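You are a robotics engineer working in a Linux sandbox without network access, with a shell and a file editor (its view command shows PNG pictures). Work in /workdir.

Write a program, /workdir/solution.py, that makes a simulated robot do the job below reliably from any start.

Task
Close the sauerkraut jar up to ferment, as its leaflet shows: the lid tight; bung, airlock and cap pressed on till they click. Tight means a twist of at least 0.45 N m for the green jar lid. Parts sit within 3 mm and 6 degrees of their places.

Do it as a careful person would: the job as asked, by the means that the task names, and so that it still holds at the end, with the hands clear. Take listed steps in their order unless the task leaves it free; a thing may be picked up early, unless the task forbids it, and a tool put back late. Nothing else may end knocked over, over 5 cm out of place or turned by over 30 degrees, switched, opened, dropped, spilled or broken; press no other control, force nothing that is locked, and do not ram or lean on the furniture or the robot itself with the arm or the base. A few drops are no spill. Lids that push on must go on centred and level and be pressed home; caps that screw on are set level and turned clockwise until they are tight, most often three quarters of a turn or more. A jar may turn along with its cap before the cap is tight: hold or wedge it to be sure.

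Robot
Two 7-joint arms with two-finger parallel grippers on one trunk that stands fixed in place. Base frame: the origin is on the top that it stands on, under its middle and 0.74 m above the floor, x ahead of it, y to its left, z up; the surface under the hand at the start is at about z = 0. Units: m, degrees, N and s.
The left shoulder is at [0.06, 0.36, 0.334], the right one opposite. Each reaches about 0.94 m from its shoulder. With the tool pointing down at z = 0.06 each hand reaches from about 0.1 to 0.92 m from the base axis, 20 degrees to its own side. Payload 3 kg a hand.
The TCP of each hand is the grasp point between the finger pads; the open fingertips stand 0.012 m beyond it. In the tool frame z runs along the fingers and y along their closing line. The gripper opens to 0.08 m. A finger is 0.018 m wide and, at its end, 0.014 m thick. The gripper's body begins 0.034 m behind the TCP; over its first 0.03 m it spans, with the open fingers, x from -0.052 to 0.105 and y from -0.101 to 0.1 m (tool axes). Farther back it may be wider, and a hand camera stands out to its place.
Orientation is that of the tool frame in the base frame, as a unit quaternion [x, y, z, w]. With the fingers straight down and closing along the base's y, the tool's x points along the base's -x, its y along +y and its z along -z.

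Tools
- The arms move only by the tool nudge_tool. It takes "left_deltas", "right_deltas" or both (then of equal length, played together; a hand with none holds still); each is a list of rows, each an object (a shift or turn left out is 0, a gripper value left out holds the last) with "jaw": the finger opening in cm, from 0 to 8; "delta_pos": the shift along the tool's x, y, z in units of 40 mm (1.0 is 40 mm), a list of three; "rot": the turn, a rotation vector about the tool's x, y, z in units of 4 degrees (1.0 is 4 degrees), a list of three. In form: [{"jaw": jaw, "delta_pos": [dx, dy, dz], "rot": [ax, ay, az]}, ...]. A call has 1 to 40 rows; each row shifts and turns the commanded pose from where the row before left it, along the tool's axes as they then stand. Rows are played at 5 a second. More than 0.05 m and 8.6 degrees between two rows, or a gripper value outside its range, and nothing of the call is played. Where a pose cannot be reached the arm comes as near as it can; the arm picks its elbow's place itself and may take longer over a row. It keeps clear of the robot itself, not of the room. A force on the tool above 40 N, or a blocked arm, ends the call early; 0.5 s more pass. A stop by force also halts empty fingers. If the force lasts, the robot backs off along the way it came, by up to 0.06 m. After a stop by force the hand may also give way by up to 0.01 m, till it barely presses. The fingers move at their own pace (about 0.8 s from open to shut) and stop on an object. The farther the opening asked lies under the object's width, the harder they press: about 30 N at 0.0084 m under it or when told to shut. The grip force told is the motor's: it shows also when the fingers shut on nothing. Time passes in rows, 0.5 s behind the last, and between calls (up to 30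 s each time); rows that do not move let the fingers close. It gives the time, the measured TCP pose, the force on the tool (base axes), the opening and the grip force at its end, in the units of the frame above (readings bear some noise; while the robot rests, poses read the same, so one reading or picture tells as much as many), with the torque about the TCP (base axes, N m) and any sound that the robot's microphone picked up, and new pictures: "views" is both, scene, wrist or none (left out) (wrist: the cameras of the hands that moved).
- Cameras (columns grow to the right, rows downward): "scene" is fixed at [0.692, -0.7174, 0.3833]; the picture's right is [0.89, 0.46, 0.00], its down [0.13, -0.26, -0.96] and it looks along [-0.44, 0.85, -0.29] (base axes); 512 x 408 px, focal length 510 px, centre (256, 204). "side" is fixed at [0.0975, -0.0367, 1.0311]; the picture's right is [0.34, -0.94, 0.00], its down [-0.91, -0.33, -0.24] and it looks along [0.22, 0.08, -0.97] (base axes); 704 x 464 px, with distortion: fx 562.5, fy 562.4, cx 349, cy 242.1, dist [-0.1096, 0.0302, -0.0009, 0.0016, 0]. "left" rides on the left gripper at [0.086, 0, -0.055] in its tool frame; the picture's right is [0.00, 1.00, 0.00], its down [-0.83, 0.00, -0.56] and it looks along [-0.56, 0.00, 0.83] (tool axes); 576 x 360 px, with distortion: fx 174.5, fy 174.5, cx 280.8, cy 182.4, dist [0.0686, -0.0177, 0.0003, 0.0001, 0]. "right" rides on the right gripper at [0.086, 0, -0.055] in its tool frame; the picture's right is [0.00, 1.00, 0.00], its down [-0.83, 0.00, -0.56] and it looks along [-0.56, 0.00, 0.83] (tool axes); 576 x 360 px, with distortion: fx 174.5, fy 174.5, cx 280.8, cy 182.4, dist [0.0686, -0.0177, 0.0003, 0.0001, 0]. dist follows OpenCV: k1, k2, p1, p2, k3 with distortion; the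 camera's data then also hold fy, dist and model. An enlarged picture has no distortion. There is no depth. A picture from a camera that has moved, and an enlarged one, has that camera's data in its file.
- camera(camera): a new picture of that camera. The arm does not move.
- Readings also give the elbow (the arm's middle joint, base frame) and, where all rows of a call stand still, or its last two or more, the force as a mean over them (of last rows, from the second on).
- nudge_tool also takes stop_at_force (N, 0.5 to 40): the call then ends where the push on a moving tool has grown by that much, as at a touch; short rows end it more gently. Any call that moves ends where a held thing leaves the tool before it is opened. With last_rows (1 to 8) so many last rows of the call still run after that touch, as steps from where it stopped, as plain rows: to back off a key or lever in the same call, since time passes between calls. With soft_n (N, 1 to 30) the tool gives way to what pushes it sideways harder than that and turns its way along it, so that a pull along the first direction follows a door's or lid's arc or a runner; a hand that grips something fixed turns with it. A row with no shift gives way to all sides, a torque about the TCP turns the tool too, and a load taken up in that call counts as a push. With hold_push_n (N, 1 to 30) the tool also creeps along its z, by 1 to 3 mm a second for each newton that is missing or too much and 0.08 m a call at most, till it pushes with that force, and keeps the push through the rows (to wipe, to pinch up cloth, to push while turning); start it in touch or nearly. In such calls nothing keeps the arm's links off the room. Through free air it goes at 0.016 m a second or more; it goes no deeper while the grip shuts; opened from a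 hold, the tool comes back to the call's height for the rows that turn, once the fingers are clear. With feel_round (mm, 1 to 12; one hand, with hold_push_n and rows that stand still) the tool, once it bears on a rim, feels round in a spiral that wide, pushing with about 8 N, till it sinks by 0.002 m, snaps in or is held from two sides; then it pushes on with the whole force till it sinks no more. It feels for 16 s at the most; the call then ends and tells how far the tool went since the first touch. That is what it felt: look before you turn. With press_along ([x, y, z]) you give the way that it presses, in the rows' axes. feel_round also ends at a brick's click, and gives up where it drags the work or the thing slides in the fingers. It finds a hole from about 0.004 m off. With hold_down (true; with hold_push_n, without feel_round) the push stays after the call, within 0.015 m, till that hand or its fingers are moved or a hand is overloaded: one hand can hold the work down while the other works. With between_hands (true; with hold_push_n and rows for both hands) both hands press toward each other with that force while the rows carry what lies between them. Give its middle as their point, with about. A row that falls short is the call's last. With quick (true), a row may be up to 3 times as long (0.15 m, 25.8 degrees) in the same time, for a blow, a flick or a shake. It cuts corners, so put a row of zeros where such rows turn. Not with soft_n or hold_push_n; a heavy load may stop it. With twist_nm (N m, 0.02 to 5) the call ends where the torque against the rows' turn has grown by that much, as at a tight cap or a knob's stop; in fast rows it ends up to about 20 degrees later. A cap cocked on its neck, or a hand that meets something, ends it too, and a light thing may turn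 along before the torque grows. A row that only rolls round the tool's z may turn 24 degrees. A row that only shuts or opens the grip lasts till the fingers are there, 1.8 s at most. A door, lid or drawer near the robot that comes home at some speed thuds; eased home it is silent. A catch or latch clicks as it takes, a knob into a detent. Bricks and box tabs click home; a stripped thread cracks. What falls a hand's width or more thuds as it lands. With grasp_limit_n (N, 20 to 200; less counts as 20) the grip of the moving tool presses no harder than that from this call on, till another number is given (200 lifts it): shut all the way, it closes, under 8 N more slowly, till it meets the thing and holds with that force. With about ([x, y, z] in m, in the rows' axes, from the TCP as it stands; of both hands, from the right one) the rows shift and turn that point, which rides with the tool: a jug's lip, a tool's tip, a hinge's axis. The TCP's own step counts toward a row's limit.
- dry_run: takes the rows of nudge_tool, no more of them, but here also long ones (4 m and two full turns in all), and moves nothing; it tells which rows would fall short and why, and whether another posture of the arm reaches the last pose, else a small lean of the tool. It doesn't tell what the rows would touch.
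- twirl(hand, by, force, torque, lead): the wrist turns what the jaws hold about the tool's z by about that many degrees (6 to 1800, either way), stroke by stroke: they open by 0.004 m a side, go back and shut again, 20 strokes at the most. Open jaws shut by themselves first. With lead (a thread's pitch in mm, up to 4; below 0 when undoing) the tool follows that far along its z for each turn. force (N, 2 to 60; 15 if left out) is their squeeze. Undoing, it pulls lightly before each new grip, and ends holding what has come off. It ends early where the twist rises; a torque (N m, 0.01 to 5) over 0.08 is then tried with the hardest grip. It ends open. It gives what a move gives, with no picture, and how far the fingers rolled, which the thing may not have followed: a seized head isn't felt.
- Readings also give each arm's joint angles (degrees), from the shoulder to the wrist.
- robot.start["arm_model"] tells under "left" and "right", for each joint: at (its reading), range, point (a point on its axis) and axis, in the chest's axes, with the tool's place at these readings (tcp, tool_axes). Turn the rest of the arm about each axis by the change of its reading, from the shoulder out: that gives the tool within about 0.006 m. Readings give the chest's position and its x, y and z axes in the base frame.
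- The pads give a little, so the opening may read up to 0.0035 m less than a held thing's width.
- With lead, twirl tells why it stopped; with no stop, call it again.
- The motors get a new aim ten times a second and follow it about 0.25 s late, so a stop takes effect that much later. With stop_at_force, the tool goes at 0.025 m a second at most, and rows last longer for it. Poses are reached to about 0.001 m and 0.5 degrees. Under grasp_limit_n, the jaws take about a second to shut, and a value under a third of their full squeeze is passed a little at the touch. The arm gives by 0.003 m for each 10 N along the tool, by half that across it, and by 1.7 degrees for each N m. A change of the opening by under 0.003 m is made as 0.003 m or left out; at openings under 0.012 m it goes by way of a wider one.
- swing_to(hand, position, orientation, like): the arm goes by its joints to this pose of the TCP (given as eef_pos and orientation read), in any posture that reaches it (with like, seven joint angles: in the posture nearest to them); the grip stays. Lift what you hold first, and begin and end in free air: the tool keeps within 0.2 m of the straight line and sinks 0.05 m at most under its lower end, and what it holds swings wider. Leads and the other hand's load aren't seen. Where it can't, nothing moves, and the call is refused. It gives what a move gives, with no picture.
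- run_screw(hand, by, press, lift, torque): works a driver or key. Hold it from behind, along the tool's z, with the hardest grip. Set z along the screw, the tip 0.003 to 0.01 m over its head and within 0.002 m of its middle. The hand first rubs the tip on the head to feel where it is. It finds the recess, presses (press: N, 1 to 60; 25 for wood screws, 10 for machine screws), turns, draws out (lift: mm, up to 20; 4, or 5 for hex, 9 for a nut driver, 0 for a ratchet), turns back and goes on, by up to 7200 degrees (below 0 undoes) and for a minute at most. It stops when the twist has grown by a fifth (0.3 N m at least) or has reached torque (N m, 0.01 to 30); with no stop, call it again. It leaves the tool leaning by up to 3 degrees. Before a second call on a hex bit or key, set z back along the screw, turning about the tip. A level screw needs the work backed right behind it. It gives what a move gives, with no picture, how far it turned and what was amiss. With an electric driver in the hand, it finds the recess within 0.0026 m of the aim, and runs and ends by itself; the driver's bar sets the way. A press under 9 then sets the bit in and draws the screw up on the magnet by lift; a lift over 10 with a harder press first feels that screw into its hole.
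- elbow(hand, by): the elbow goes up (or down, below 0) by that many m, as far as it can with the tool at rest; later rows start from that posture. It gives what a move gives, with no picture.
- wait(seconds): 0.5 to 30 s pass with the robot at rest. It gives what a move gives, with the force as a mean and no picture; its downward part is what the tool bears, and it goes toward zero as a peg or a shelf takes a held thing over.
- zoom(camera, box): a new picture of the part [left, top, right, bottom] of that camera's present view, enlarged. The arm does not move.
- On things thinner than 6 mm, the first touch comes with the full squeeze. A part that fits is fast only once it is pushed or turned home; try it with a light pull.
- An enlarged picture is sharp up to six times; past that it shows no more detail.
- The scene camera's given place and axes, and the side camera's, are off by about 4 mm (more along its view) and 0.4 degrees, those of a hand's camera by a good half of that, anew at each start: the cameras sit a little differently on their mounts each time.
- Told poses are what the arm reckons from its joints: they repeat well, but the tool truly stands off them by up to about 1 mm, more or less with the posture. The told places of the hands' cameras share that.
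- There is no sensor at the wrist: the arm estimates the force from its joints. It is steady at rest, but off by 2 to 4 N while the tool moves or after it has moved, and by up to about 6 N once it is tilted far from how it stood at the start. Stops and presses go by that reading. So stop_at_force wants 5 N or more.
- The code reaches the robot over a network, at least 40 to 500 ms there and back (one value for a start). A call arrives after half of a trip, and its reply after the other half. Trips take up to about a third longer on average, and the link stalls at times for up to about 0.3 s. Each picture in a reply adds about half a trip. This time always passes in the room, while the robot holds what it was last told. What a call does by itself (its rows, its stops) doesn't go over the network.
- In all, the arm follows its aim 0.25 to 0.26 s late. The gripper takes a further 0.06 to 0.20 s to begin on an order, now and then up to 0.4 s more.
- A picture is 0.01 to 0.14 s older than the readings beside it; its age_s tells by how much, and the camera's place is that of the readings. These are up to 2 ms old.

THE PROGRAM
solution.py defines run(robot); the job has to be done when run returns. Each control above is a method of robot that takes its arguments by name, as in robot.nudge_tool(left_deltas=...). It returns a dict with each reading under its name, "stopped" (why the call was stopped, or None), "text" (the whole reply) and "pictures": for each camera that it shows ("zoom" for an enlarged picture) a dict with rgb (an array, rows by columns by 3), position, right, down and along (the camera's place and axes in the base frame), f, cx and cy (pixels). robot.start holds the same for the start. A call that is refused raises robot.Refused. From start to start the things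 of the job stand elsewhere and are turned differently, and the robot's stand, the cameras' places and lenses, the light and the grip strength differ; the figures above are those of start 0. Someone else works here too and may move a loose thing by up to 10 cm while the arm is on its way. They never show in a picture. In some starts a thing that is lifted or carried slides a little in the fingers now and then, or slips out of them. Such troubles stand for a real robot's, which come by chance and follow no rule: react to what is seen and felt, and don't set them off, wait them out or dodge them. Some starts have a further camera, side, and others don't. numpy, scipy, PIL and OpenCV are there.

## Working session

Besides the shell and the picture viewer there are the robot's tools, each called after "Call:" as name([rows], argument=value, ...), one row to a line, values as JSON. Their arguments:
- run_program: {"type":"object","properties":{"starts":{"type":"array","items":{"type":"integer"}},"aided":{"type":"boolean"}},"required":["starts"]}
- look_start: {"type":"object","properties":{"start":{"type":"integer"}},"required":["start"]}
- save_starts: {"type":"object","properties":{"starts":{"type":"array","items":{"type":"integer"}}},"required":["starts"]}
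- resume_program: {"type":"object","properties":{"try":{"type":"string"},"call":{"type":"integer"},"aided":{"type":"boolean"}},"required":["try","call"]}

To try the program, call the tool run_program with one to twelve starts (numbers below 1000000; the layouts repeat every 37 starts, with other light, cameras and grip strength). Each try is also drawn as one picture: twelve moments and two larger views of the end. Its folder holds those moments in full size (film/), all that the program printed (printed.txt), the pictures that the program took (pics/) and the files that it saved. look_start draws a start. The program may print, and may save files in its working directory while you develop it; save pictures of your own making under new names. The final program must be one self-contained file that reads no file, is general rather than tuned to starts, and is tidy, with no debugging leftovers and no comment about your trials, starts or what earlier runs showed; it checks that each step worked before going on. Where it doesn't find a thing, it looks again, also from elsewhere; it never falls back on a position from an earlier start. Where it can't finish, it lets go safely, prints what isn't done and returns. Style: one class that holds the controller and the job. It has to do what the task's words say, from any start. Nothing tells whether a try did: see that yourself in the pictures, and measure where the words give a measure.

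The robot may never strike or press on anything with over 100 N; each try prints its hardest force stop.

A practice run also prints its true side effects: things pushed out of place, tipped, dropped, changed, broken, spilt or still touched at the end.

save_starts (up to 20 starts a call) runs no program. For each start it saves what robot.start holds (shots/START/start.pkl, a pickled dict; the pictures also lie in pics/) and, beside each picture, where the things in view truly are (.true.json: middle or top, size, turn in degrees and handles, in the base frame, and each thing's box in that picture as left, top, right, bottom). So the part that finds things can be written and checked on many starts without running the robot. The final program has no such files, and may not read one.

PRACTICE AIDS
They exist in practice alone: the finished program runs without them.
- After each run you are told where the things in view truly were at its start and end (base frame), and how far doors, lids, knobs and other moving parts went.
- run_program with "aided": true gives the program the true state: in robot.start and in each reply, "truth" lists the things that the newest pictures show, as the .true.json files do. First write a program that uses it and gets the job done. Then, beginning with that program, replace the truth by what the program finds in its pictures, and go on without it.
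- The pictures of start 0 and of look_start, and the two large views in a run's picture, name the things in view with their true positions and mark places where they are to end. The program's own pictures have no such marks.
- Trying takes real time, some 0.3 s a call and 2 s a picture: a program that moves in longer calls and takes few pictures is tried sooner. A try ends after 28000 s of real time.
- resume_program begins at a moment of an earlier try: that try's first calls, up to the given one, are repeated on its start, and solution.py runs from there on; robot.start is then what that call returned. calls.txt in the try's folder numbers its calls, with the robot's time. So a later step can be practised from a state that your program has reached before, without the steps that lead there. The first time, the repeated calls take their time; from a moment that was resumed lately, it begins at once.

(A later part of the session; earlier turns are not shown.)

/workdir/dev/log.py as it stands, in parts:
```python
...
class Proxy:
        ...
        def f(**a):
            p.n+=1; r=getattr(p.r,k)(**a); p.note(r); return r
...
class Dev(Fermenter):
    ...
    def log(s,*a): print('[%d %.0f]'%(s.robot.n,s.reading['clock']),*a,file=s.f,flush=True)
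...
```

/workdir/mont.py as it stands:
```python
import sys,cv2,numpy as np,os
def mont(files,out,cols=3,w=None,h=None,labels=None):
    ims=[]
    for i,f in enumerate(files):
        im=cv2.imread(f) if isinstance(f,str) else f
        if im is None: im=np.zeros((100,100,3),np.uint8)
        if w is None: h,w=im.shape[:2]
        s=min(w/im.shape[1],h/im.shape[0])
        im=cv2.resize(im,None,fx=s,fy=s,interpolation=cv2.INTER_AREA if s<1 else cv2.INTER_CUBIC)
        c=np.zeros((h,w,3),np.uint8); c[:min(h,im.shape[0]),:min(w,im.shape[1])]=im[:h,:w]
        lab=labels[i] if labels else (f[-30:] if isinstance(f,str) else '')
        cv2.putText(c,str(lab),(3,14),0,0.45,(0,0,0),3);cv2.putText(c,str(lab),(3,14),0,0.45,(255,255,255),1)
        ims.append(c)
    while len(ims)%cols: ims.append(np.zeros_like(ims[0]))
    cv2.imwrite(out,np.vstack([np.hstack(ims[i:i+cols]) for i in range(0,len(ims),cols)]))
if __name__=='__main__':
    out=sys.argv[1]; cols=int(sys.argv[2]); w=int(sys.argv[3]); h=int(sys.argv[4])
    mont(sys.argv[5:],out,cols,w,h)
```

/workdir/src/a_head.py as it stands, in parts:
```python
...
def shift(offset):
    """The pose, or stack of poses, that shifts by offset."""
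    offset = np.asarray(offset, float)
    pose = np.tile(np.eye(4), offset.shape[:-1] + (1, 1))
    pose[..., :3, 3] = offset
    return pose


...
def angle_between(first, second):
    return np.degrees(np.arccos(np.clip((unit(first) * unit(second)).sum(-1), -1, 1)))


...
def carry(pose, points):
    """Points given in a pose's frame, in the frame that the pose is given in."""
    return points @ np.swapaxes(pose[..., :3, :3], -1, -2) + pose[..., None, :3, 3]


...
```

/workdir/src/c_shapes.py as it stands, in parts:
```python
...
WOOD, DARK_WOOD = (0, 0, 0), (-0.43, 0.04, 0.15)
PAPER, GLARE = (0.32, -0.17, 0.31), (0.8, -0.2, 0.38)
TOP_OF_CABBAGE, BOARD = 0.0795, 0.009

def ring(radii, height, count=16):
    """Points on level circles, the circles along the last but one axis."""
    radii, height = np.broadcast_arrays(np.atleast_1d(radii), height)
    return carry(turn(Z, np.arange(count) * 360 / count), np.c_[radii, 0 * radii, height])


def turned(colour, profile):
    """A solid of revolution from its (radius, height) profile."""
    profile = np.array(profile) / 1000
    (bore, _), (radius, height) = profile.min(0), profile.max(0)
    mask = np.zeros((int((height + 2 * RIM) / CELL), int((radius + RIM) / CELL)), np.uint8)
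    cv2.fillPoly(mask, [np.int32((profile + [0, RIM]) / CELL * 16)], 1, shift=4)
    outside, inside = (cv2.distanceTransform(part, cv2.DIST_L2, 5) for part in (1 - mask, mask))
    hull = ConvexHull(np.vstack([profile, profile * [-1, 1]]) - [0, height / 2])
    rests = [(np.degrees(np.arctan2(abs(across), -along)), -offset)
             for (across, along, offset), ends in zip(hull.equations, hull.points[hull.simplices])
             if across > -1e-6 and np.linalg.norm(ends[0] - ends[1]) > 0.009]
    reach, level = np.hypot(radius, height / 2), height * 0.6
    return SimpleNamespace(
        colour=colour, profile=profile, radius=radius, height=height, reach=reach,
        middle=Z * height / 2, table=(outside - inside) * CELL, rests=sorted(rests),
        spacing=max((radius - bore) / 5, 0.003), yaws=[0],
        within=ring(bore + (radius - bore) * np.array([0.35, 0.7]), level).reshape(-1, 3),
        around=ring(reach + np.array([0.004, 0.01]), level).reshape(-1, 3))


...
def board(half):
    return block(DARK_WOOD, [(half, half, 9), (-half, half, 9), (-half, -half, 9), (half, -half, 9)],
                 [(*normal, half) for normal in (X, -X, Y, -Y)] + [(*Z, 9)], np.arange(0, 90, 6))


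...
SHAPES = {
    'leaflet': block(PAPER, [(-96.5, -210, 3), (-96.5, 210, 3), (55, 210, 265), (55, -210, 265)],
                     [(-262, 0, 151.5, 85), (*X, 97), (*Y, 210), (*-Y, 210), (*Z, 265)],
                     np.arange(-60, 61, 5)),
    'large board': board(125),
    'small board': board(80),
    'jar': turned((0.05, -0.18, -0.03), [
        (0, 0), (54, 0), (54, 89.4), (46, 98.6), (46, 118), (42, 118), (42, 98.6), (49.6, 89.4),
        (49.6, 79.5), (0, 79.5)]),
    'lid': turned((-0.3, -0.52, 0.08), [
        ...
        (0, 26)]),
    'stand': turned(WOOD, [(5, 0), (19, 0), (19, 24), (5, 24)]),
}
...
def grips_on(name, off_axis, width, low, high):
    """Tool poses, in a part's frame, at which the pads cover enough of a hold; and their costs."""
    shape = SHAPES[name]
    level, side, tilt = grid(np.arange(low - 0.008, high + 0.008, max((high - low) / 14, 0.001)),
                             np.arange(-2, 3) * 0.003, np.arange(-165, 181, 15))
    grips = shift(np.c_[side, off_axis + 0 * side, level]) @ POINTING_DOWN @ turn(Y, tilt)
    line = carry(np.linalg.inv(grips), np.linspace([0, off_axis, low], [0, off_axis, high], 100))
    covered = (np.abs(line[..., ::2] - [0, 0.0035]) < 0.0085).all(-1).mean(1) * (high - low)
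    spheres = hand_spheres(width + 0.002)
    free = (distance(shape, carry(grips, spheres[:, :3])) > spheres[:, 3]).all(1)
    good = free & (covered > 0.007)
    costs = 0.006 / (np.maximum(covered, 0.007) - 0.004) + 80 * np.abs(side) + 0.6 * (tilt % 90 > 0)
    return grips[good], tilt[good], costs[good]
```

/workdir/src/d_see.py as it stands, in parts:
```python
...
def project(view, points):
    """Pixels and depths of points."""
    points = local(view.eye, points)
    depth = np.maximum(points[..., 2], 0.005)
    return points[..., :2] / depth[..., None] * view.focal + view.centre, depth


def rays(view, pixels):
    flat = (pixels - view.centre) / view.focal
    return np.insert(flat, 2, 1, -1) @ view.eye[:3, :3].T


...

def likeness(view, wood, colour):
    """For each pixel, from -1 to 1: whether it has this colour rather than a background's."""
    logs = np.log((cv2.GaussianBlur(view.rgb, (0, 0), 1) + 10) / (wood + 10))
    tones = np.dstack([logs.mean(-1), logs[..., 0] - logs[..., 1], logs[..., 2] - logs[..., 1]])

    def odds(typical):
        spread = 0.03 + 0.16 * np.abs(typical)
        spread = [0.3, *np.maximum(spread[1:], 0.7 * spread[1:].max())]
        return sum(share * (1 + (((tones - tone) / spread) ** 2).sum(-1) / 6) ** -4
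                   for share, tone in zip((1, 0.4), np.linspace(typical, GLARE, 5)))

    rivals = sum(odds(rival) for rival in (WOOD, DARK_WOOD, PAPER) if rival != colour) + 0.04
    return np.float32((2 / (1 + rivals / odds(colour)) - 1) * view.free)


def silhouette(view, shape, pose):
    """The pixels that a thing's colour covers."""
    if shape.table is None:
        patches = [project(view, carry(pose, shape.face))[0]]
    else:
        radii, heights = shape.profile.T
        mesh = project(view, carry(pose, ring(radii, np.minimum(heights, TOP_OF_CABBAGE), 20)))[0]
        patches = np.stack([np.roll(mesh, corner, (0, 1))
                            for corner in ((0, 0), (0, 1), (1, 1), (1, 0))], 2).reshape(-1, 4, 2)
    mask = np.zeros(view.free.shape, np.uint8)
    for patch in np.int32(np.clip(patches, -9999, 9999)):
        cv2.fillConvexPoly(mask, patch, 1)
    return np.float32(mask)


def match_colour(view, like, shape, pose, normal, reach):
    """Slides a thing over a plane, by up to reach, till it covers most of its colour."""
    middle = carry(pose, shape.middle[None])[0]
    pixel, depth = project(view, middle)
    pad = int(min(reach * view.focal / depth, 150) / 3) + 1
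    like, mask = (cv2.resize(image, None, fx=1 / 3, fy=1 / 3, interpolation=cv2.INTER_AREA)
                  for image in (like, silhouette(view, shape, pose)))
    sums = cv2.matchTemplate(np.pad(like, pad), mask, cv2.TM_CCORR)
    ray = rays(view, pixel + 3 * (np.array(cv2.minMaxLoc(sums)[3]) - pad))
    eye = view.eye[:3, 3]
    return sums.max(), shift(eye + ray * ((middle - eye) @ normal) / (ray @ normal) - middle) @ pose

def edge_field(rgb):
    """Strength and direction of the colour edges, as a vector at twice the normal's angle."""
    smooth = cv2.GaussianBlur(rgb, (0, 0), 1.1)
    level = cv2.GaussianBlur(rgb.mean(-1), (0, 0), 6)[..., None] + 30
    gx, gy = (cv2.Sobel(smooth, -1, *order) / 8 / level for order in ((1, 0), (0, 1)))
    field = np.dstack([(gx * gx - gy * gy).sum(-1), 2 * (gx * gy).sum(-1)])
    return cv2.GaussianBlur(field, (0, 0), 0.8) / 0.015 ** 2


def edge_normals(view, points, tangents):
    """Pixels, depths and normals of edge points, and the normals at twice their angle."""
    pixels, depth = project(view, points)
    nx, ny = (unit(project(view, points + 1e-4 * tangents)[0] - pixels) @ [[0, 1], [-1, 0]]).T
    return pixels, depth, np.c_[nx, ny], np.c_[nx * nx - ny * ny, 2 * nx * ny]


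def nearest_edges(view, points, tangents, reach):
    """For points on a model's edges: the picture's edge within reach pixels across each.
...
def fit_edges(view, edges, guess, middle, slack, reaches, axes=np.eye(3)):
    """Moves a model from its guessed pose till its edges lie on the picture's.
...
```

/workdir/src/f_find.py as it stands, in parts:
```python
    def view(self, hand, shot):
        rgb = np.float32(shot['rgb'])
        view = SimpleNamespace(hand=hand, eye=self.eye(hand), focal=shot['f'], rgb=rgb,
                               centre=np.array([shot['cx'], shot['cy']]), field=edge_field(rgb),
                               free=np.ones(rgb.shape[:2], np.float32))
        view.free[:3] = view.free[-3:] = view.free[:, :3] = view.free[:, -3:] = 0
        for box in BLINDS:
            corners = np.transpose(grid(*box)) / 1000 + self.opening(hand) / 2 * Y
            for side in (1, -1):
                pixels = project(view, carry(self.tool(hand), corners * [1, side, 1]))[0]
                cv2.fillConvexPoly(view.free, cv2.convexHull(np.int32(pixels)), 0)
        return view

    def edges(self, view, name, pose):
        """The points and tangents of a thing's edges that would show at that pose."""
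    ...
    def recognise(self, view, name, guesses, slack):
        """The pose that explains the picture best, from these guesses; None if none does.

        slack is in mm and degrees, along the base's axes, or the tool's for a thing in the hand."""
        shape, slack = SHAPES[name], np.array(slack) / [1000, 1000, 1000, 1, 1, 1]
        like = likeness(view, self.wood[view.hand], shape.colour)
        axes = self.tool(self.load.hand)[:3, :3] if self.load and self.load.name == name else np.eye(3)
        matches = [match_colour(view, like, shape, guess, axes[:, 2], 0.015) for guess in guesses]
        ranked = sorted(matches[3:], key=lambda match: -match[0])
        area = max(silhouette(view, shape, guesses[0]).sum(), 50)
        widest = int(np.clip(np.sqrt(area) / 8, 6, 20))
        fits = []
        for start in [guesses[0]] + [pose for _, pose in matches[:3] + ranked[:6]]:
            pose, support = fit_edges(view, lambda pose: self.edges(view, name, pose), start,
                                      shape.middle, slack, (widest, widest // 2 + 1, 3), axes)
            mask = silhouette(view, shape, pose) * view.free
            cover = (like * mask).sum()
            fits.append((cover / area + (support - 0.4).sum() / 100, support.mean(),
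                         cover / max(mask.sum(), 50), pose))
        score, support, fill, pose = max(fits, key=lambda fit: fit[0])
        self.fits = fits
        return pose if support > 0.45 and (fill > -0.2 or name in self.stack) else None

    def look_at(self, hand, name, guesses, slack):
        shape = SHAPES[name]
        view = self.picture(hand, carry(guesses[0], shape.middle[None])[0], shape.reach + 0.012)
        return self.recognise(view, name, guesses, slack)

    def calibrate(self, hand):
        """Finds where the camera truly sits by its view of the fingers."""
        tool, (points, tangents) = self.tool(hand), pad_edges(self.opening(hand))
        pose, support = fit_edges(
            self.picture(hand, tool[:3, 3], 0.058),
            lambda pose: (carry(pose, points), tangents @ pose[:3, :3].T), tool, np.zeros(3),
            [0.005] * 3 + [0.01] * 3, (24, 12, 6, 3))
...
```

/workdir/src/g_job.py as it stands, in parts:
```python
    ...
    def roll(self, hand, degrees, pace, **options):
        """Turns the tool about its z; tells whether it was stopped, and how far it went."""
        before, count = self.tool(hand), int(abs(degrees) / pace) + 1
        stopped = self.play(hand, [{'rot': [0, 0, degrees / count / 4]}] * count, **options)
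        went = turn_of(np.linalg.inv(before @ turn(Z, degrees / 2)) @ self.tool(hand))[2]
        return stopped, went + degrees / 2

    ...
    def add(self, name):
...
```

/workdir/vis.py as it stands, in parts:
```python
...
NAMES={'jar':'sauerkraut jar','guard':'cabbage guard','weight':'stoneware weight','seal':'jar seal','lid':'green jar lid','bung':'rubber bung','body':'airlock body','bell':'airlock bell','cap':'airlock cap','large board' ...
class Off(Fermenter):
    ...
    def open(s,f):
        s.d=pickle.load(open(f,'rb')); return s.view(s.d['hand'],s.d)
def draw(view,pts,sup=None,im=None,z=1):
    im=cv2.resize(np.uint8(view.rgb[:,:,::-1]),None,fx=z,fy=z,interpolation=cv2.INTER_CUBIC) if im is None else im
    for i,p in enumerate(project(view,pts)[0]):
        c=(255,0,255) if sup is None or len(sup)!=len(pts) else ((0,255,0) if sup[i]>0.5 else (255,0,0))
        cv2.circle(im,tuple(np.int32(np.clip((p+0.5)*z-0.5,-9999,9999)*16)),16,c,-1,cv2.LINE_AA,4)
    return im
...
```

```bash
cd /workdir; cut -c1-170 runs/015_start15/log.txt | head -60; grep -n jar runs/015_start3/log.txt | cut -c1-170 | head -20
cat > ov.py <<'E'
# ov.py RUN:v[,v..] ... : overlays the recorded (or best) fit
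from vis import *
ims=[];L=[]
for a in sys.argv[1:]:
    run,vs=a.split(':')
    for n in vs.split(','):
        o=Off(); f=glob.glob('runs/%s/v%03d.pkl'%(run.replace('_','_start'),int(n)))[0]; d=pickle.load(open(f,'rb')); o.__dict__.update(d['state']); v=o.open(f)
        if 'name' in d:
            o.recognise(v,d['name'],d['guesses'],d['slack']); b=max(o.fits,key=lambda f:f[0]); P,T=o.edges(v,d['name'],b[3])
            off,cl=nearest_edges(v,P,T,2)[2:] if len(P) else (np.zeros(0),)*2
            ims.append(draw(v,P,np.minimum(cl*2,1)*np.exp(-(off/2)**2))); L.append('%s %s %s %s sc%.2f s%.2f f%.2f'%(run,n,d['by'],d['name'],*b[:3]))
        else: ims.append(draw(v,np.zeros((0,3)))); L.append(run+' '+n)
mont(ims,'m.png',3 if len(ims)>4 else 2,576,358,L)
E
```

```text
[7 7] v2 search leaflet OK sc 1.32 sup 0.88 fill 0.77 at [625.1  53.5   0.9] tilt 0.3 err [0.1 1.5 0.9] 0 0.1s
[8 7] v3 search large board OK sc 0.13 sup 0.64 fill -0.10 at [ 327.9 -261.2    0.1] tilt 0.0 err [ -42.1 -486.2    0.1] 0 0.1s
[9 7] v4 search jar NO sc 0.50 sup 0.41 fill 0.48 at [349.2  27.6  59. ] tilt 0.0 err [ 2.2 13.6  0. ] 0 0.1s
[10 7] v5 search lid NO sc 0.74 sup 0.44 fill 0.54 at [424.5 143.9  55.8] tilt 103.2 err [ -5.5 -21.1  27.8] 0 0.3s
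[11 7] v6 search guard NO sc -0.07 sup 0.40 fill -0.12 at [418.  -81.9  15.2] tilt 135.0 err [ 163.  -359.9  -11.8] 0 0.2s
[12 7] v7 search weight NO sc -0.20 sup 0.32 fill -0.11 at [421.1 -76.6  40. ] tilt 88.0 err [ 116.1 -239.6   16. ] 0 0.2s
[13 7] v8 search cap OK sc 1.49 sup 0.99 fill 0.81 at [ 291.4 -216.    15.5] tilt 1.6 err [ 0.4  2.  -0.5] 0 0.2s
[14 7] v9 search bell OK sc 1.48 sup 0.99 fill 0.83 at [306.4 -96.3  19. ] tilt 0.9 err [0.4 1.7 1. ] 0 0.2s
[15 7] v10 search bung OK sc 1.59 sup 0.83 fill 0.69 at [ 375.6 -193.5   21.1] tilt 0.2 err [ 0.6  1.5 -0.9] 0 0.3s
[16 7] v11 search body OK sc 0.99 sup 0.85 fill 0.35 at [426.6 -76.6  19.8] tilt 89.2 err [-0.4  1.4  1.8] 90 0.2s
[23 26] v14 search small board NO sc 0.46 sup 0.38 fill 0.53 at [343.6 272.9  -0.2] tilt 0.0 err [-19.4 485.9  -0.2] 0 0.1s
[24 26] v15 search small board OK sc 0.38 sup 0.59 fill 0.07 at [414.2 180.7  -0.1] tilt 0.1 err [ 51.2 393.7  -0.1] 0 0.1s
[25 26] v16 search jar NO sc 0.05 sup 0.39 fill 0.08 at [356.   -3.7  59. ] tilt 0.0 err [  9.  -17.7   0. ] 0 0.1s
[26 26] v17 search lid OK sc 1.75 sup 0.93 fill 0.71 at [430.2 164.9  27.2] tilt 0.1 err [ 0.2 -0.1 -0.8] 0 0.3s
[27 26] v18 search seal OK sc 1.57 sup 0.86 fill 0.61 at [460.7 302.1  13.5] tilt 0.4 err [ 0.7  0.1 -1.5] 0 0.1s
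[28 26] v19 search guard OK sc 0.70 sup 0.95 fill -0.02 at [255.1 278.1  26.7] tilt 0.1 err [ 0.1  0.1 -0.3] 0 0.2s
[29 26] v20 search weight OK sc 1.32 sup 0.76 fill 0.62 at [305.2 162.8  23.7] tilt 0.6 err [ 0.2 -0.2 -0.3] 0 0.3s
[35 42] v22 search jar NO sc 0.65 sup 0.41 fill 0.62 at [359.   15.5  58.7] tilt 0.0 err [12.   1.5 -0.3] 0 0.1s
[51 69] v27 search stand NO sc -0.13 sup 0.27 fill 0.08 at [395.3  87.7  21. ] tilt 0.0 0.1s
[55 74] v29 search jar OK sc 0.41 sup 0.48 fill 0.31 at [345.3  14.4  58.9] tilt 0.0 err [-1.7  0.4 -0.1] 0 0.1s
[55 74] === add guard
[60 84] v30 inspect guard OK sc 0.59 sup 0.83 fill -0.03 at [255.5 278.3  26.8] tilt 0.3 err [ 0.5  0.3 -0.2] 0 0.3s
[60 84] take guard left tcp [-0.  -0.  26.9] tilt 30 open 0.024 [  90.3  -48.3  -87.8  165.7  -49.2   69.7 -136. ]
[64 92] v31 take guard NO sc 0.49 sup 0.91 fill -0.22 at [255.2 278.2  26.6] tilt 0.2 err [ 0.2  0.2 -0.4] 0 0.1s
[64 92] Traceback (most recent call last):
  File "solution.py", line 1165, in run
    try: MAIN(s)
         ~~~~^^^
  File "solution.py", line 1168, in MAIN
    def MAIN(s): s.run()
                 ~~~~~^^
  File "solution.py", line 1108, in run
    self.add(name)
    ~~~~~~~~^^^^^^
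  File "solution.py", line 1162, in add
    s.snap('add_'+name); s.log('=== add',name); Fermenter.add(s,name)
                                                ~~~~~~~~~~~~~^^^^^^^^
  File "solution.py", line 1093, in add
    self.pick(name)
    ~~~~~~~~~^^^^^^
  File "solution.py", line 985, in pick
    return self.take(name, grip)
           ~~~~~~~~~^^^^^^^^^^^^
  File "solution.py", line 1157, in take
    Fermenter.take(s,name,grip); s.log('held',s.opening(grip.hand),s.reading[grip.hand+'_grip_force'])
    ~~~~~~~~~~~~~~^^^^^^^^^^^^^
  File "solution.py", line 959, in take
    raise self.Trouble(f'the {name} is not where it was')
<run_path>.Fermenter.Trouble: the guard is not where it was

4:[10 8] v5 search jar NO sc 0.33 sup 0.37 fill 0.41 at [420.3  -9.9  59.1] tilt 0.0 err [9.3 5.1 0.1] 0 0.1s
5:[11 8] v6 search jar NO sc -0.22 sup 0.23 fill 0.29 at [ 512.6 -342.4   59. ] tilt 0.0 err [ 101.6 -327.4    0. ] 0 0.1s
6:[12 8] v7 search jar NO sc -0.69 sup 0.23 fill -0.17 at [ 437.3 -302.7   59. ] tilt 0.0 err [  26.3 -287.7   -0. ] 0 0.1s
16:[28 22] v19 search jar NO sc 0.26 sup 0.37 fill 0.38 at [423.  -36.6  59.2] tilt 0.0 err [ 12.  -21.6   0.2] 0 0.1s
17:[29 22] v20 search jar NO sc -1.07 sup 0.18 fill -0.38 at [562.5 250.5  59.1] tilt 0.0 err [151.5 265.5   0.1] 0 0.1s
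24:[41 35] v28 search jar NO sc 0.46 sup 0.38 fill 0.51 at [427.7 -17.5  58.8] tilt 0.0 err [16.7 -2.5 -0.2] 0 0.1s
25:[42 35] v29 search jar NO sc -0.32 sup 0.20 fill 0.31 at [541.9 214.3  58.9] tilt 0.0 err [130.9 229.3  -0.1] 0 0.1s
26:[46 39] v31 search jar NO sc -0.28 sup 0.24 fill 0.21 at [ 542.3 -370.5   59. ] tilt 0.0 err [ 131.3 -355.5   -0. ] 0 0.1s
27:[47 39] v32 search jar NO sc -0.67 sup 0.22 fill -0.13 at [ 386.9 -350.    58.9] tilt 0.0 err [ -24.1 -335.    -0.1] 0 0.1s
28:[48 39] v33 search jar NO sc -0.66 sup 0.22 fill -0.09 at [ 468.1 -516.4   59. ] tilt 0.0 err [  57.1 -501.4   -0. ] 0 0.1s
29:[49 39] v34 search jar NO sc -0.32 sup 0.22 fill 0.21 at [ 306.5 -377.4   58.9] tilt 0.0 err [-104.5 -362.4   -0.1] 0 0.1s
31:[59 54] v38 search jar NO sc -0.39 sup 0.20 fill 0.22 at [ 645.6 -512.4   58.9] tilt 0.0 err [ 234.6 -497.4   -0.1] 0 0.1s
32:[60 54] v39 search jar NO sc -1.05 sup 0.21 fill -0.47 at [ 648.7 -383.9   59. ] tilt 0.0 err [ 237.7 -368.9    0. ] 0 0.1s
33:[61 54] v40 search jar NO sc 0.08 sup 0.22 fill 0.48 at [ 442.7 -356.1   58.9] tilt 0.0 err [  31.7 -341.1   -0.1] 0 0.1s
34:[62 54] v41 search jar NO sc -0.12 sup 0.21 fill 0.43 at [ 661.6 -443.3   58.9] tilt 0.0 err [ 250.6 -428.3   -0.1] 0 0.1s
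35:[67 62] v43 search jar NO sc -1.18 sup 0.14 fill -0.41 at [574.9 300.8  59. ] tilt 0.0 err [163.9 315.8  -0. ] 0 0.1s
36:[71 66] v45 search jar NO sc 0.67 sup 0.42 fill 0.58 at [411.3 -20.8  58.9] tilt 0.1 err [ 0.3 -5.8 -0.1] 0 0.1s
37:[72 66] v46 search jar NO sc -1.14 sup 0.17 fill -0.41 at [573.8 253.1  58.9] tilt 0.0 err [162.8 268.1  -0.1] 0 0.1s
50:<run_path>.Fermenter.Trouble: not found: jar
```

```bash
cd /workdir; wc -l src/*; python ov.py 015_15:3,4,5,16,22,29,31 015_3:5,6
```

```text
   73 src/a_head.py
   99 src/b_arm.py
  128 src/c_shapes.py
  165 src/d_see.py
  229 src/e_move.py
  204 src/f_find.py
  214 src/g_job.py
 1112 total
```

View /workdir/m.png

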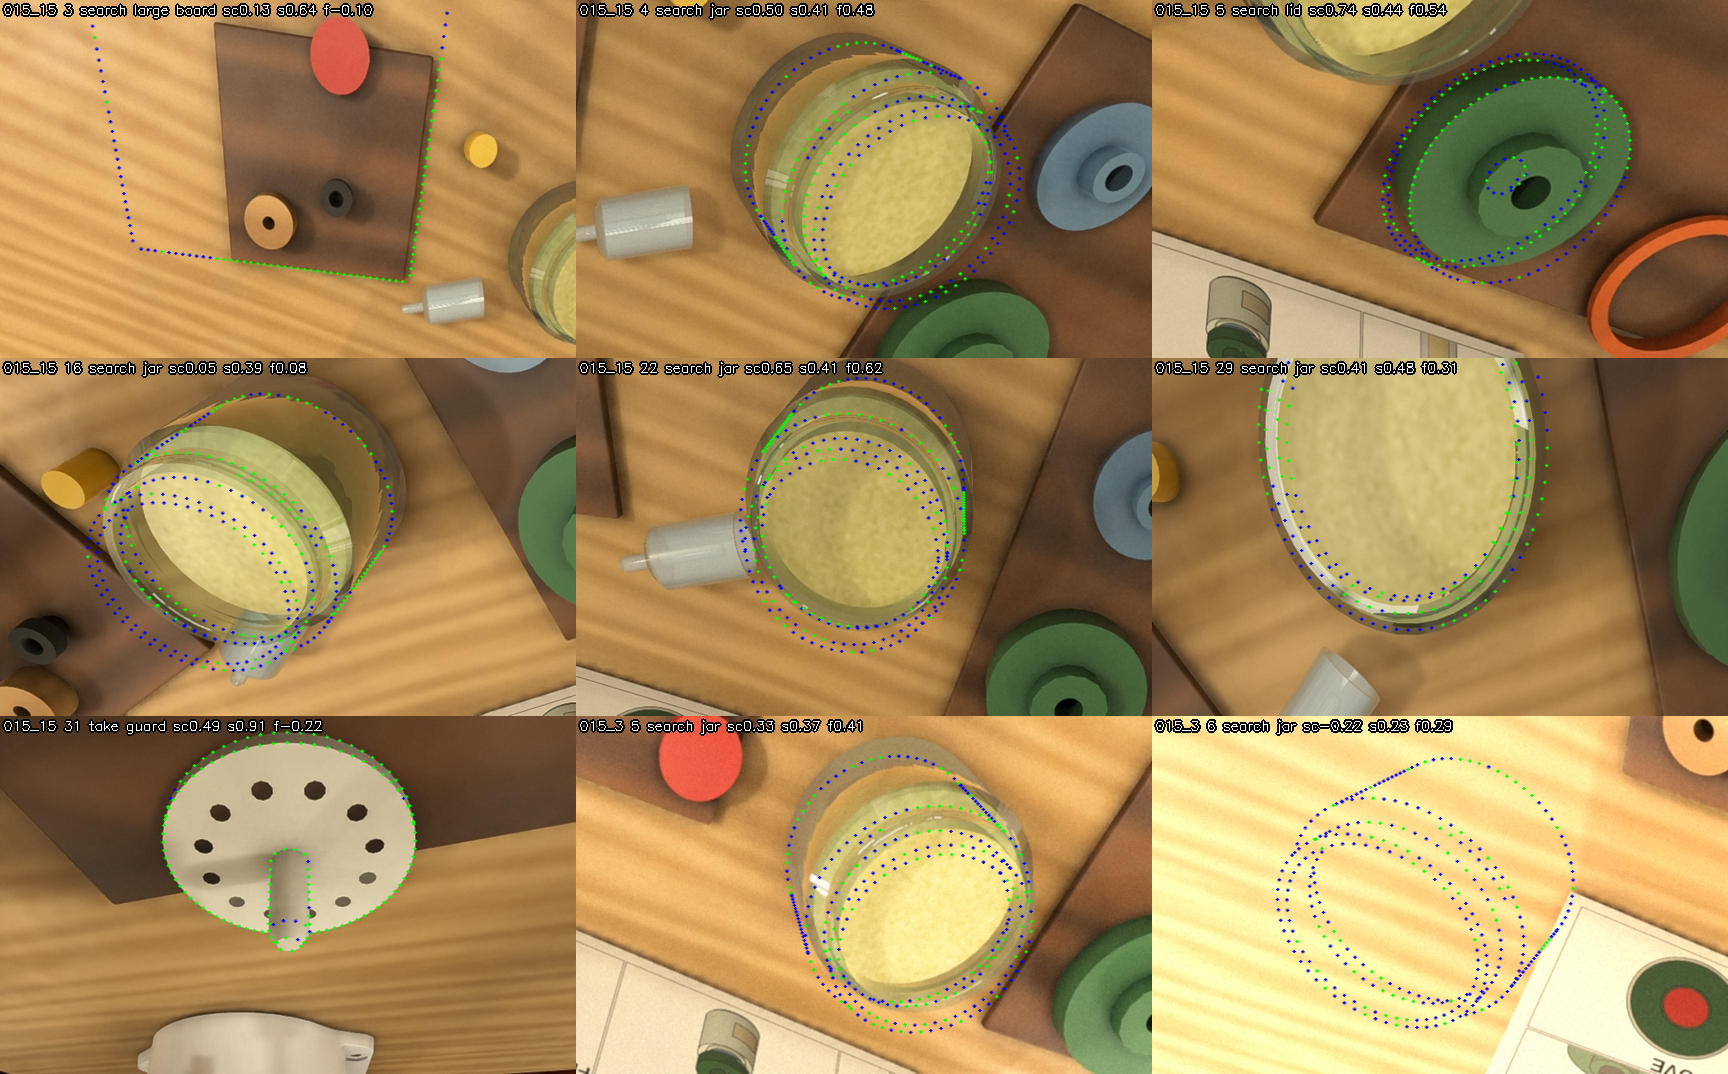

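```bash
cd /workdir; python - <<'E'
s=open('src/d_see.py').read()
i=s.index('def likeness('); j=s.index('def edge_field')
s=s[:i]+'''def likeness(view, wood, colour):
    """For each pixel, from -1 to 1: whether it has this colour rather than a background's."""
    def tones_of(rgb):
        logs = np.log((np.minimum(rgb, 255) + 10) / (wood + 10))
        return np.float32(logs @ TONES.T)

    def odds(typical):
        spread = 0.03 + 0.16 * np.abs(typical)
        spread = np.float32([0.2, *np.maximum(spread[1:], 0.7 * spread[1:].max())])
        usual = np.vstack([np.add(typical, np.outer([-0.25, 0, 0.25], X)),
                           np.average([typical, GLARE], 0, (3, 1))])
        shown = tones_of((wood + 10) * np.exp(usual @ np.linalg.inv(TONES).T) - 10)
        return sum((1 + (((tones - tone) / spread) ** 2).sum(-1) / 6) ** -4 for tone in shown) / 2

    tones = tones_of(shrink(view.rgb))
    backgrounds = {WOOD: 1, DARK_WOOD: 1, PAPER: shrink(view.paper)}
    rivals = sum(share * odds(rival) for rival, share in backgrounds.items() if rival != colour)
    like = 2 / (1 + (rivals + 0.04) / odds(colour)) - 1
    return cv2.resize(np.float32(like), view.free.shape[::-1]) * view.free


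def shrink(image):
    return cv2.resize(image, None, fx=0.5, fy=0.5, interpolation=cv2.INTER_AREA)


def silhouette(view, shape, pose):
    """The pixels that a thing's colour covers."""
    if shape.table is None:
        patches = [project(view, carry(pose, shape.face))[0]]
    else:
        mesh = project(view, carry(pose, ring(*shape.coloured.T, 20)))[0]
        patches = np.stack([np.roll(mesh, corner, (0, 1))
                            for corner in ((0, 0), (0, 1), (1, 1), (1, 0))], 2).reshape(-1, 4, 2)
    mask = np.zeros(view.free.shape, np.uint8)
    for patch in np.int32(np.clip(patches, -9999, 9999)):
        cv2.fillConvexPoly(mask, patch, 1)
    return np.float32(mask)


def slide(view, clues, marks, middle, normal, reach):
    """How far to shift a thing over a plane so that its marks lie best on a picture's clues."""
    pixel, depth = project(view, middle)
    pad = int(min(reach * view.focal / depth, 160) / 2) + 1
    sums = cv2.matchTemplate(np.pad(clues, ((pad, pad), (pad, pad), (0, 0))), marks, cv2.TM_CCORR)
    ray = rays(view, pixel + 2 * (np.array(cv2.minMaxLoc(sums)[3]) - pad))
    eye = view.eye[:3, 3]
    return sums.max(), shift(eye + ray * ((middle - eye) @ normal) / (ray @ normal) - middle)


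'''+s[j:]
open('src/d_see.py','w').write(s)

s=open('src/c_shapes.py').read()
s=s.replace("TOP_OF_CABBAGE, BOARD = 0.0795, 0.009","TONES = np.array([[1 / 3, 1 / 3, 1 / 3], [1, -1, 0], [0, -1, 1]])\nBOARD = 0.009")
s=s.replace('''def turned(colour, profile):
    """A solid of revolution from its (radius, height) profile."""
    profile = np.array(profile) / 1000
''','''def turned(colour, profile, coloured=None):
    """A solid of revolution from its (radius, height) profile, and that of its coloured part."""
    profile, coloured = np.array(profile) / 1000, np.array(coloured or profile) / 1000
''').replace("colour=colour, profile=profile, radius","colour=colour, profile=profile, coloured=coloured, radius")
s=s.replace("        (49.6, 79.5), (0, 79.5)]),","        (49.6, 79.5), (0, 79.5)], [(0, 56), (49.6, 56), (49.6, 79.5), (0, 79.5)]),")
i=s.index("    'large board': board(125),"); j=s.index("    'jar': turned(")
b=s[i:j]; s=s[:i]+s[j:]
s=s.replace("    'stand': turned(",b+"    'stand': turned(")
s=s.replace("0.6 * (tilt % 90 > 0)","1.5 * (tilt % 90 > 0)")
open('src/c_shapes.py','w').write(s)

s=open('src/f_find.py').read()
s=s.replace('''        view.free[:3] = view''','''        view.paper = np.zeros_like(view.free)
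        if 'leaflet' in self.poses:
            view.paper = silhouette(view, SHAPES['leaflet'], self.poses['leaflet'])
        view.free[:3] = view''')
i=s.index("        matches = [match_colour"); j=s.index("    def look_at(")
s=s[:i]+'''        area = max(silhouette(view, shape, guesses[0]).sum(), 50)
        lines = view.field / (np.linalg.norm(view.field, axis=-1, keepdims=True) + 1)
        clues, matches, fits = shrink(np.dstack([like, lines * view.free[..., None]])), [], []
        for guess in guesses:
            pixels, _, _, doubled = edge_normals(view, *self.edges(view, name, guess))
            marks = np.dstack([silhouette(view, shape, guess) / area, np.zeros_like(lines)])
            marks[pixels[:, 1].astype(int), pixels[:, 0].astype(int), 1:] = doubled / 130
            score, move = slide(view, clues, shrink(marks), carry(guess, shape.middle[None])[0],
                                axes[:, 2], 0.015 + shape.reach / 10)
            matches.append((score, move @ guess))
        ranked = sorted(matches[3:], key=lambda match: -match[0])
        widest = int(np.clip(np.sqrt(area) / 12, 5, 14))
        for start in [guesses[0]] + [pose for _, pose in matches[:3] + ranked[:6]]:
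            pose, support = fit_edges(view, lambda pose: self.edges(view, name, pose), start,
                                      shape.middle, slack, (widest, widest // 2 + 1, 3), axes)
            mask = silhouette(view, shape, pose) * view.free
            cover = (like * mask).sum()
            fits.append((cover / area + (support - 0.4).sum() / 100, support.mean(),
                         cover / max(mask.sum(), 50), pose))
        score, support, fill, pose = max(fits, key=lambda fit: fit[0])
        self.fits = fits
        needed = 0.7 if shape.table is None else 0.5
        return pose if support > needed and (fill > -0.2 or name in self.stack) else None

'''+s[j:]
open('src/f_find.py','w').write(s)
E
cat > re.tmp <<'E'
# rec.py GLOB [name..]: re-runs recognise on the recorded views
from vis import *
for f in sorted(f for g in sys.argv[1].split(',') for f in glob.glob('runs/%s/v*.pkl'%g)):
    d=pickle.load(open(f,'rb'))
    if 'name' not in d or (sys.argv[2:] and d['name'] not in sys.argv[2:]): continue
    o=Off(); o.__dict__.update(d['state']); v=o.open(f); t0=time.time(); n=d['name']
    p=o.recognise(v,n,d['guesses'],d['slack']); b=max(o.fits,key=lambda f:f[0]); c=carry(b[3],SHAPES[n].middle[None])[0]
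    t=d['truth'].get(NAMES.get(n))
    if SHAPES[n].table is None and t: c=b[3][:3,3]+[0,0,t['centre'][2]]
    print(f[5:-4],d['by'],n,'OK' if p is not None else 'NO','sc %.2f sup %.2f fill %.2f'%b[:3],t and ((c-t['centre'])*1000).round(1),'%.1f'%angle_between(b[3][:3,2],Z),t and t['tilt'],'%.1fs'%(time.time()-t0))
E
mv re.tmp rec.py; python rec.py '015*'
```

```text
015_start15/v002 search leaflet OK sc 1.30 sup 0.88 fill 0.76 [0.1 1.5 0.9] 0.3 0 0.0s
015_start15/v003 search large board NO sc 0.14 sup 0.64 fill -0.09 [ -42.1 -486.2    0.1] 0.0 0 0.0s
015_start15/v004 search jar OK sc 1.98 sup 0.80 fill 0.75 [0.6 1.7 0.1] 0.1 0 0.1s
015_start15/v005 search lid NO sc 0.65 sup 0.41 fill 0.52 [ -4.3 -11.7   0.5] 162.1 0 0.6s
015_start15/v006 search guard NO sc 0.13 sup 0.37 fill 0.28 [ 161.3 -360.5  -11.5] 137.9 0 0.4s
015_start15/v007 search weight NO sc 0.19 sup 0.37 fill 0.34 [ 120.2 -236.8   14.6] 90.1 0 0.6s
015_start15/v008 search cap OK sc 1.51 sup 0.99 fill 0.83 [ 0.4  2.  -0.6] 1.7 0 0.3s
015_start15/v009 search bell OK sc 1.48 sup 0.99 fill 0.83 [0.4 1.8 0.5] 0.9 0 0.4s
015_start15/v010 search bung OK sc 1.63 sup 0.82 fill 0.72 [ 0.6  1.6 -0.8] 0.1 0 0.7s
015_start15/v011 search body OK sc 1.56 sup 0.85 fill 0.77 [-0.4  1.4  1.8] 89.2 90 0.7s
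015_start15/v014 search small board NO sc 0.54 sup 0.47 fill 0.44 [-38.7 486.9  -0.1] 0.0 0 0.1s
015_start15/v015 search small board NO sc 0.41 sup 0.59 fill 0.10 [ 51.1 393.7  -0. ] 0.1 0 0.0s
015_start15/v016 search jar OK sc 1.71 sup 0.79 fill 0.43 [ 0.8 -1.1 -0.7] 0.0 0 0.1s
015_start15/v017 search lid OK sc 1.71 sup 0.93 fill 0.67 [ 0.2 -0.1 -0.8] 0.1 0 0.8s
015_start15/v018 search seal OK sc 1.48 sup 0.86 fill 0.52 [ 0.8  0.1 -1.5] 0.4 0 0.1s
015_start15/v019 search guard OK sc 1.55 sup 0.95 fill 0.82 [ 0.1  0.1 -0.3] 0.1 0 0.4s
015_start15/v020 search weight OK sc 1.42 sup 0.77 fill 0.71 [ 0.2 -0.2 -0.2] 0.6 0 0.7s
015_start15/v022 search jar OK sc 1.90 sup 0.77 fill 0.78 [ 0.7  1.9 -0.5] 0.2 0 0.1s
015_start15/v027 search stand NO sc -0.13 sup 0.27 fill 0.08 None 0.0 None 0.1s
015_start15/v029 search jar OK sc 1.37 sup 0.85 fill 0.67 [-0.2 -0.6 -0.2] 0.0 0 0.1s
015_start15/v030 inspect guard OK sc 1.38 sup 0.83 fill 0.76 [ 0.5  0.3 -0.2] 0.3 0 0.4s
015_start15/v031 take guard OK sc 1.44 sup 0.91 fill 0.73 [ 0.2  0.2 -0.4] 0.2 0 0.1s
015_start3/v002 search leaflet OK sc 1.53 sup 0.97 fill 0.70 [-0.  -0.4  0.9] 0.2 0 0.0s
015_start3/v003 search large board NO sc -0.09 sup 0.47 fill -0.20 [  32.3 -369.9    0.1] 0.0 0 0.0s
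015_start3/v004 search small board OK sc 0.94 sup 0.75 fill 0.41 [ 0.  -0.3 -1.3] 0.0 0 0.0s
015_start3/v005 search jar OK sc 1.67 sup 0.81 fill 0.43 [-0.2  0.7 -0.4] 0.1 0 0.1s
015_start3/v006 search jar NO sc -0.43 sup 0.23 fill 0.13 [ 126.8 -327.7    0. ] 0.0 0 0.1s
015_start3/v007 search jar NO sc -0.73 sup 0.22 fill -0.18 [  26.1 -294.    -0.1] 0.0 0 0.1s
015_start3/v008 search lid OK sc 1.67 sup 0.94 fill 0.64 [-0.1  0.4 -0.8] 0.2 0 0.6s
015_start3/v009 search guard NO sc 0.04 sup 0.37 fill 0.09 [ -74.9 -462.    -2.8] 134.6 12 0.4s
015_start3/v010 search guard NO sc -0.40 sup 0.38 fill -0.75 [  62.8 -337.9   -5.2] 139.0 12 0.3s
015_start3/v011 search weight NO sc 0.31 sup 0.50 fill 0.39 [  60.1 -278.9   16.2] 87.6 14 0.6s
015_start3/v012 search cap OK sc 1.52 sup 0.92 fill 0.86 [0.1 0.2 0.2] 1.6 0 0.4s
015_start3/v013 search bung OK sc 1.65 sup 0.83 fill 0.81 [ 0.2 -0.4 -1.4] 2.7 0 0.7s
015_start3/v014 search body OK sc 1.79 sup 0.78 fill 0.78 [ 0.3 -0.   0.9] 74.8 75 0.7s
015_start3/v015 search stand NO sc 0.30 sup 0.42 fill 0.26 None 0.0 None 0.1s
015_start3/v018 search large board NO sc 0.80 sup 0.65 fill 0.42 [-1.8 -1.1 -0.6] 0.1 0 0.0s
015_start3/v019 search jar OK sc 1.86 sup 0.76 fill 0.67 [-0.9 -2.  -0.1] 0.1 0 0.1s
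015_start3/v020 search jar NO sc -1.06 sup 0.19 fill -0.42 [141.  221.8   0.1] 0.0 0 0.1s
015_start3/v021 search lid OK sc 1.71 sup 0.93 fill 0.68 [-0.9 -1.2  0.1] 0.3 0 0.8s
015_start3/v022 search seal OK sc 1.55 sup 0.94 fill 0.44 [ 0.1 -1.3 -2.8] 6.7 7 0.1s
015_start3/v023 search guard OK sc 1.36 sup 0.80 fill 0.80 [-1.4 -1.5  0.5] 11.2 12 0.5s
015_start3/v024 search weight OK sc 1.07 sup 0.58 fill 0.74 [ 1.1 -0.8 -1.8] 9.4 14 0.7s
015_start3/v025 search bell NO sc 0.00 sup 0.34 fill 0.06 [ 63.2 269.2  -3.8] 80.9 0 0.4s
015_start3/v026 search bell NO sc -0.09 sup 0.59 fill -0.38 [ 76.  291.6  -3.4] 90.1 0 0.4s
015_start3/v028 search jar OK sc 1.68 sup 0.78 fill 0.51 [ 0.3  0.3 -0.2] 0.1 0 0.1s
015_start3/v029 search jar NO sc -0.32 sup 0.21 fill 0.29 [110.6 229.9   0. ] 0.0 0 0.1s
015_start3/v031 search jar NO sc -0.50 sup 0.20 fill 0.17 [ 174.1 -356.    -0.1] 0.0 0 0.1s
015_start3/v032 search jar NO sc -0.85 sup 0.22 fill -0.30 [ -24.1 -335.2   -0.1] 0.0 0 0.1s
015_start3/v033 search jar NO sc -0.65 sup 0.24 fill -0.15 [  45.9 -507.1    0. ] 0.0 0 0.1s
015_start3/v034 search jar NO sc -0.67 sup 0.23 fill -0.18 [-111.1 -329.7    0.1] 0.0 0 0.1s
015_start3/v035 search bell OK sc 0.65 sup 0.98 fill -0.03 [ 0.1 -1.2  2.8] 0.4 0 0.4s
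015_start3/v038 search jar NO sc -0.51 sup 0.24 fill -0.01 [ 236.  -511.6    0.1] 0.0 0 0.1s
015_start3/v039 search jar NO sc -1.06 sup 0.23 fill -0.53 [ 231.1 -350.2    0. ] 0.0 0 0.1s
015_start3/v040 search jar NO sc 0.09 sup 0.24 fill 0.42 [  25.  -332.4    0. ] 0.0 0 0.1s
015_start3/v041 search jar NO sc -0.24 sup 0.19 fill 0.36 [ 250.8 -421.5   -0. ] 0.0 0 0.1s
015_start3/v043 search jar NO sc -1.04 sup 0.14 fill -0.25 [152.5 310.8  -0.1] 0.0 0 0.1s
015_start3/v045 search jar OK sc 1.76 sup 0.72 fill 0.78 [-1.  -1.5 -0.7] 0.1 0 0.1s
015_start3/v046 search jar NO sc -0.94 sup 0.19 fill -0.27 [175.3 278.6   0.1] 0.0 0 0.1s
```

```bash
cd /workdir; python - <<'E'
from vis import *
for f in('runs/015_start3/v015.pkl','runs/015_start3/v035.pkl','runs/015_start15/v031.pkl'):
    d=pickle.load(open(f,'rb')); print(d['state']['wood'])
d=pickle.load(open('runs/015_start3/v015.pkl','rb')); print(d['guesses'][0][:3,3],d['state']['poses']['small board'][:3,3])
E
python ov.py 015_3:1,15,35,24,18,26
```

```text
{'right': array([250.25, 195.35, 117.96], dtype=float32)}
{'right': array([250.25, 195.35, 117.96], dtype=float32), 'left': array([199.41, 157.92, 100.18], dtype=float32)}
{'right': array([168.57, 124.84,  68.67], dtype=float32), 'left': array([168.51, 128.01,  72.09], dtype=float32)}
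[ 0.4  -0.23  0.01] [ 0.36 -0.19 -0.  ]
```

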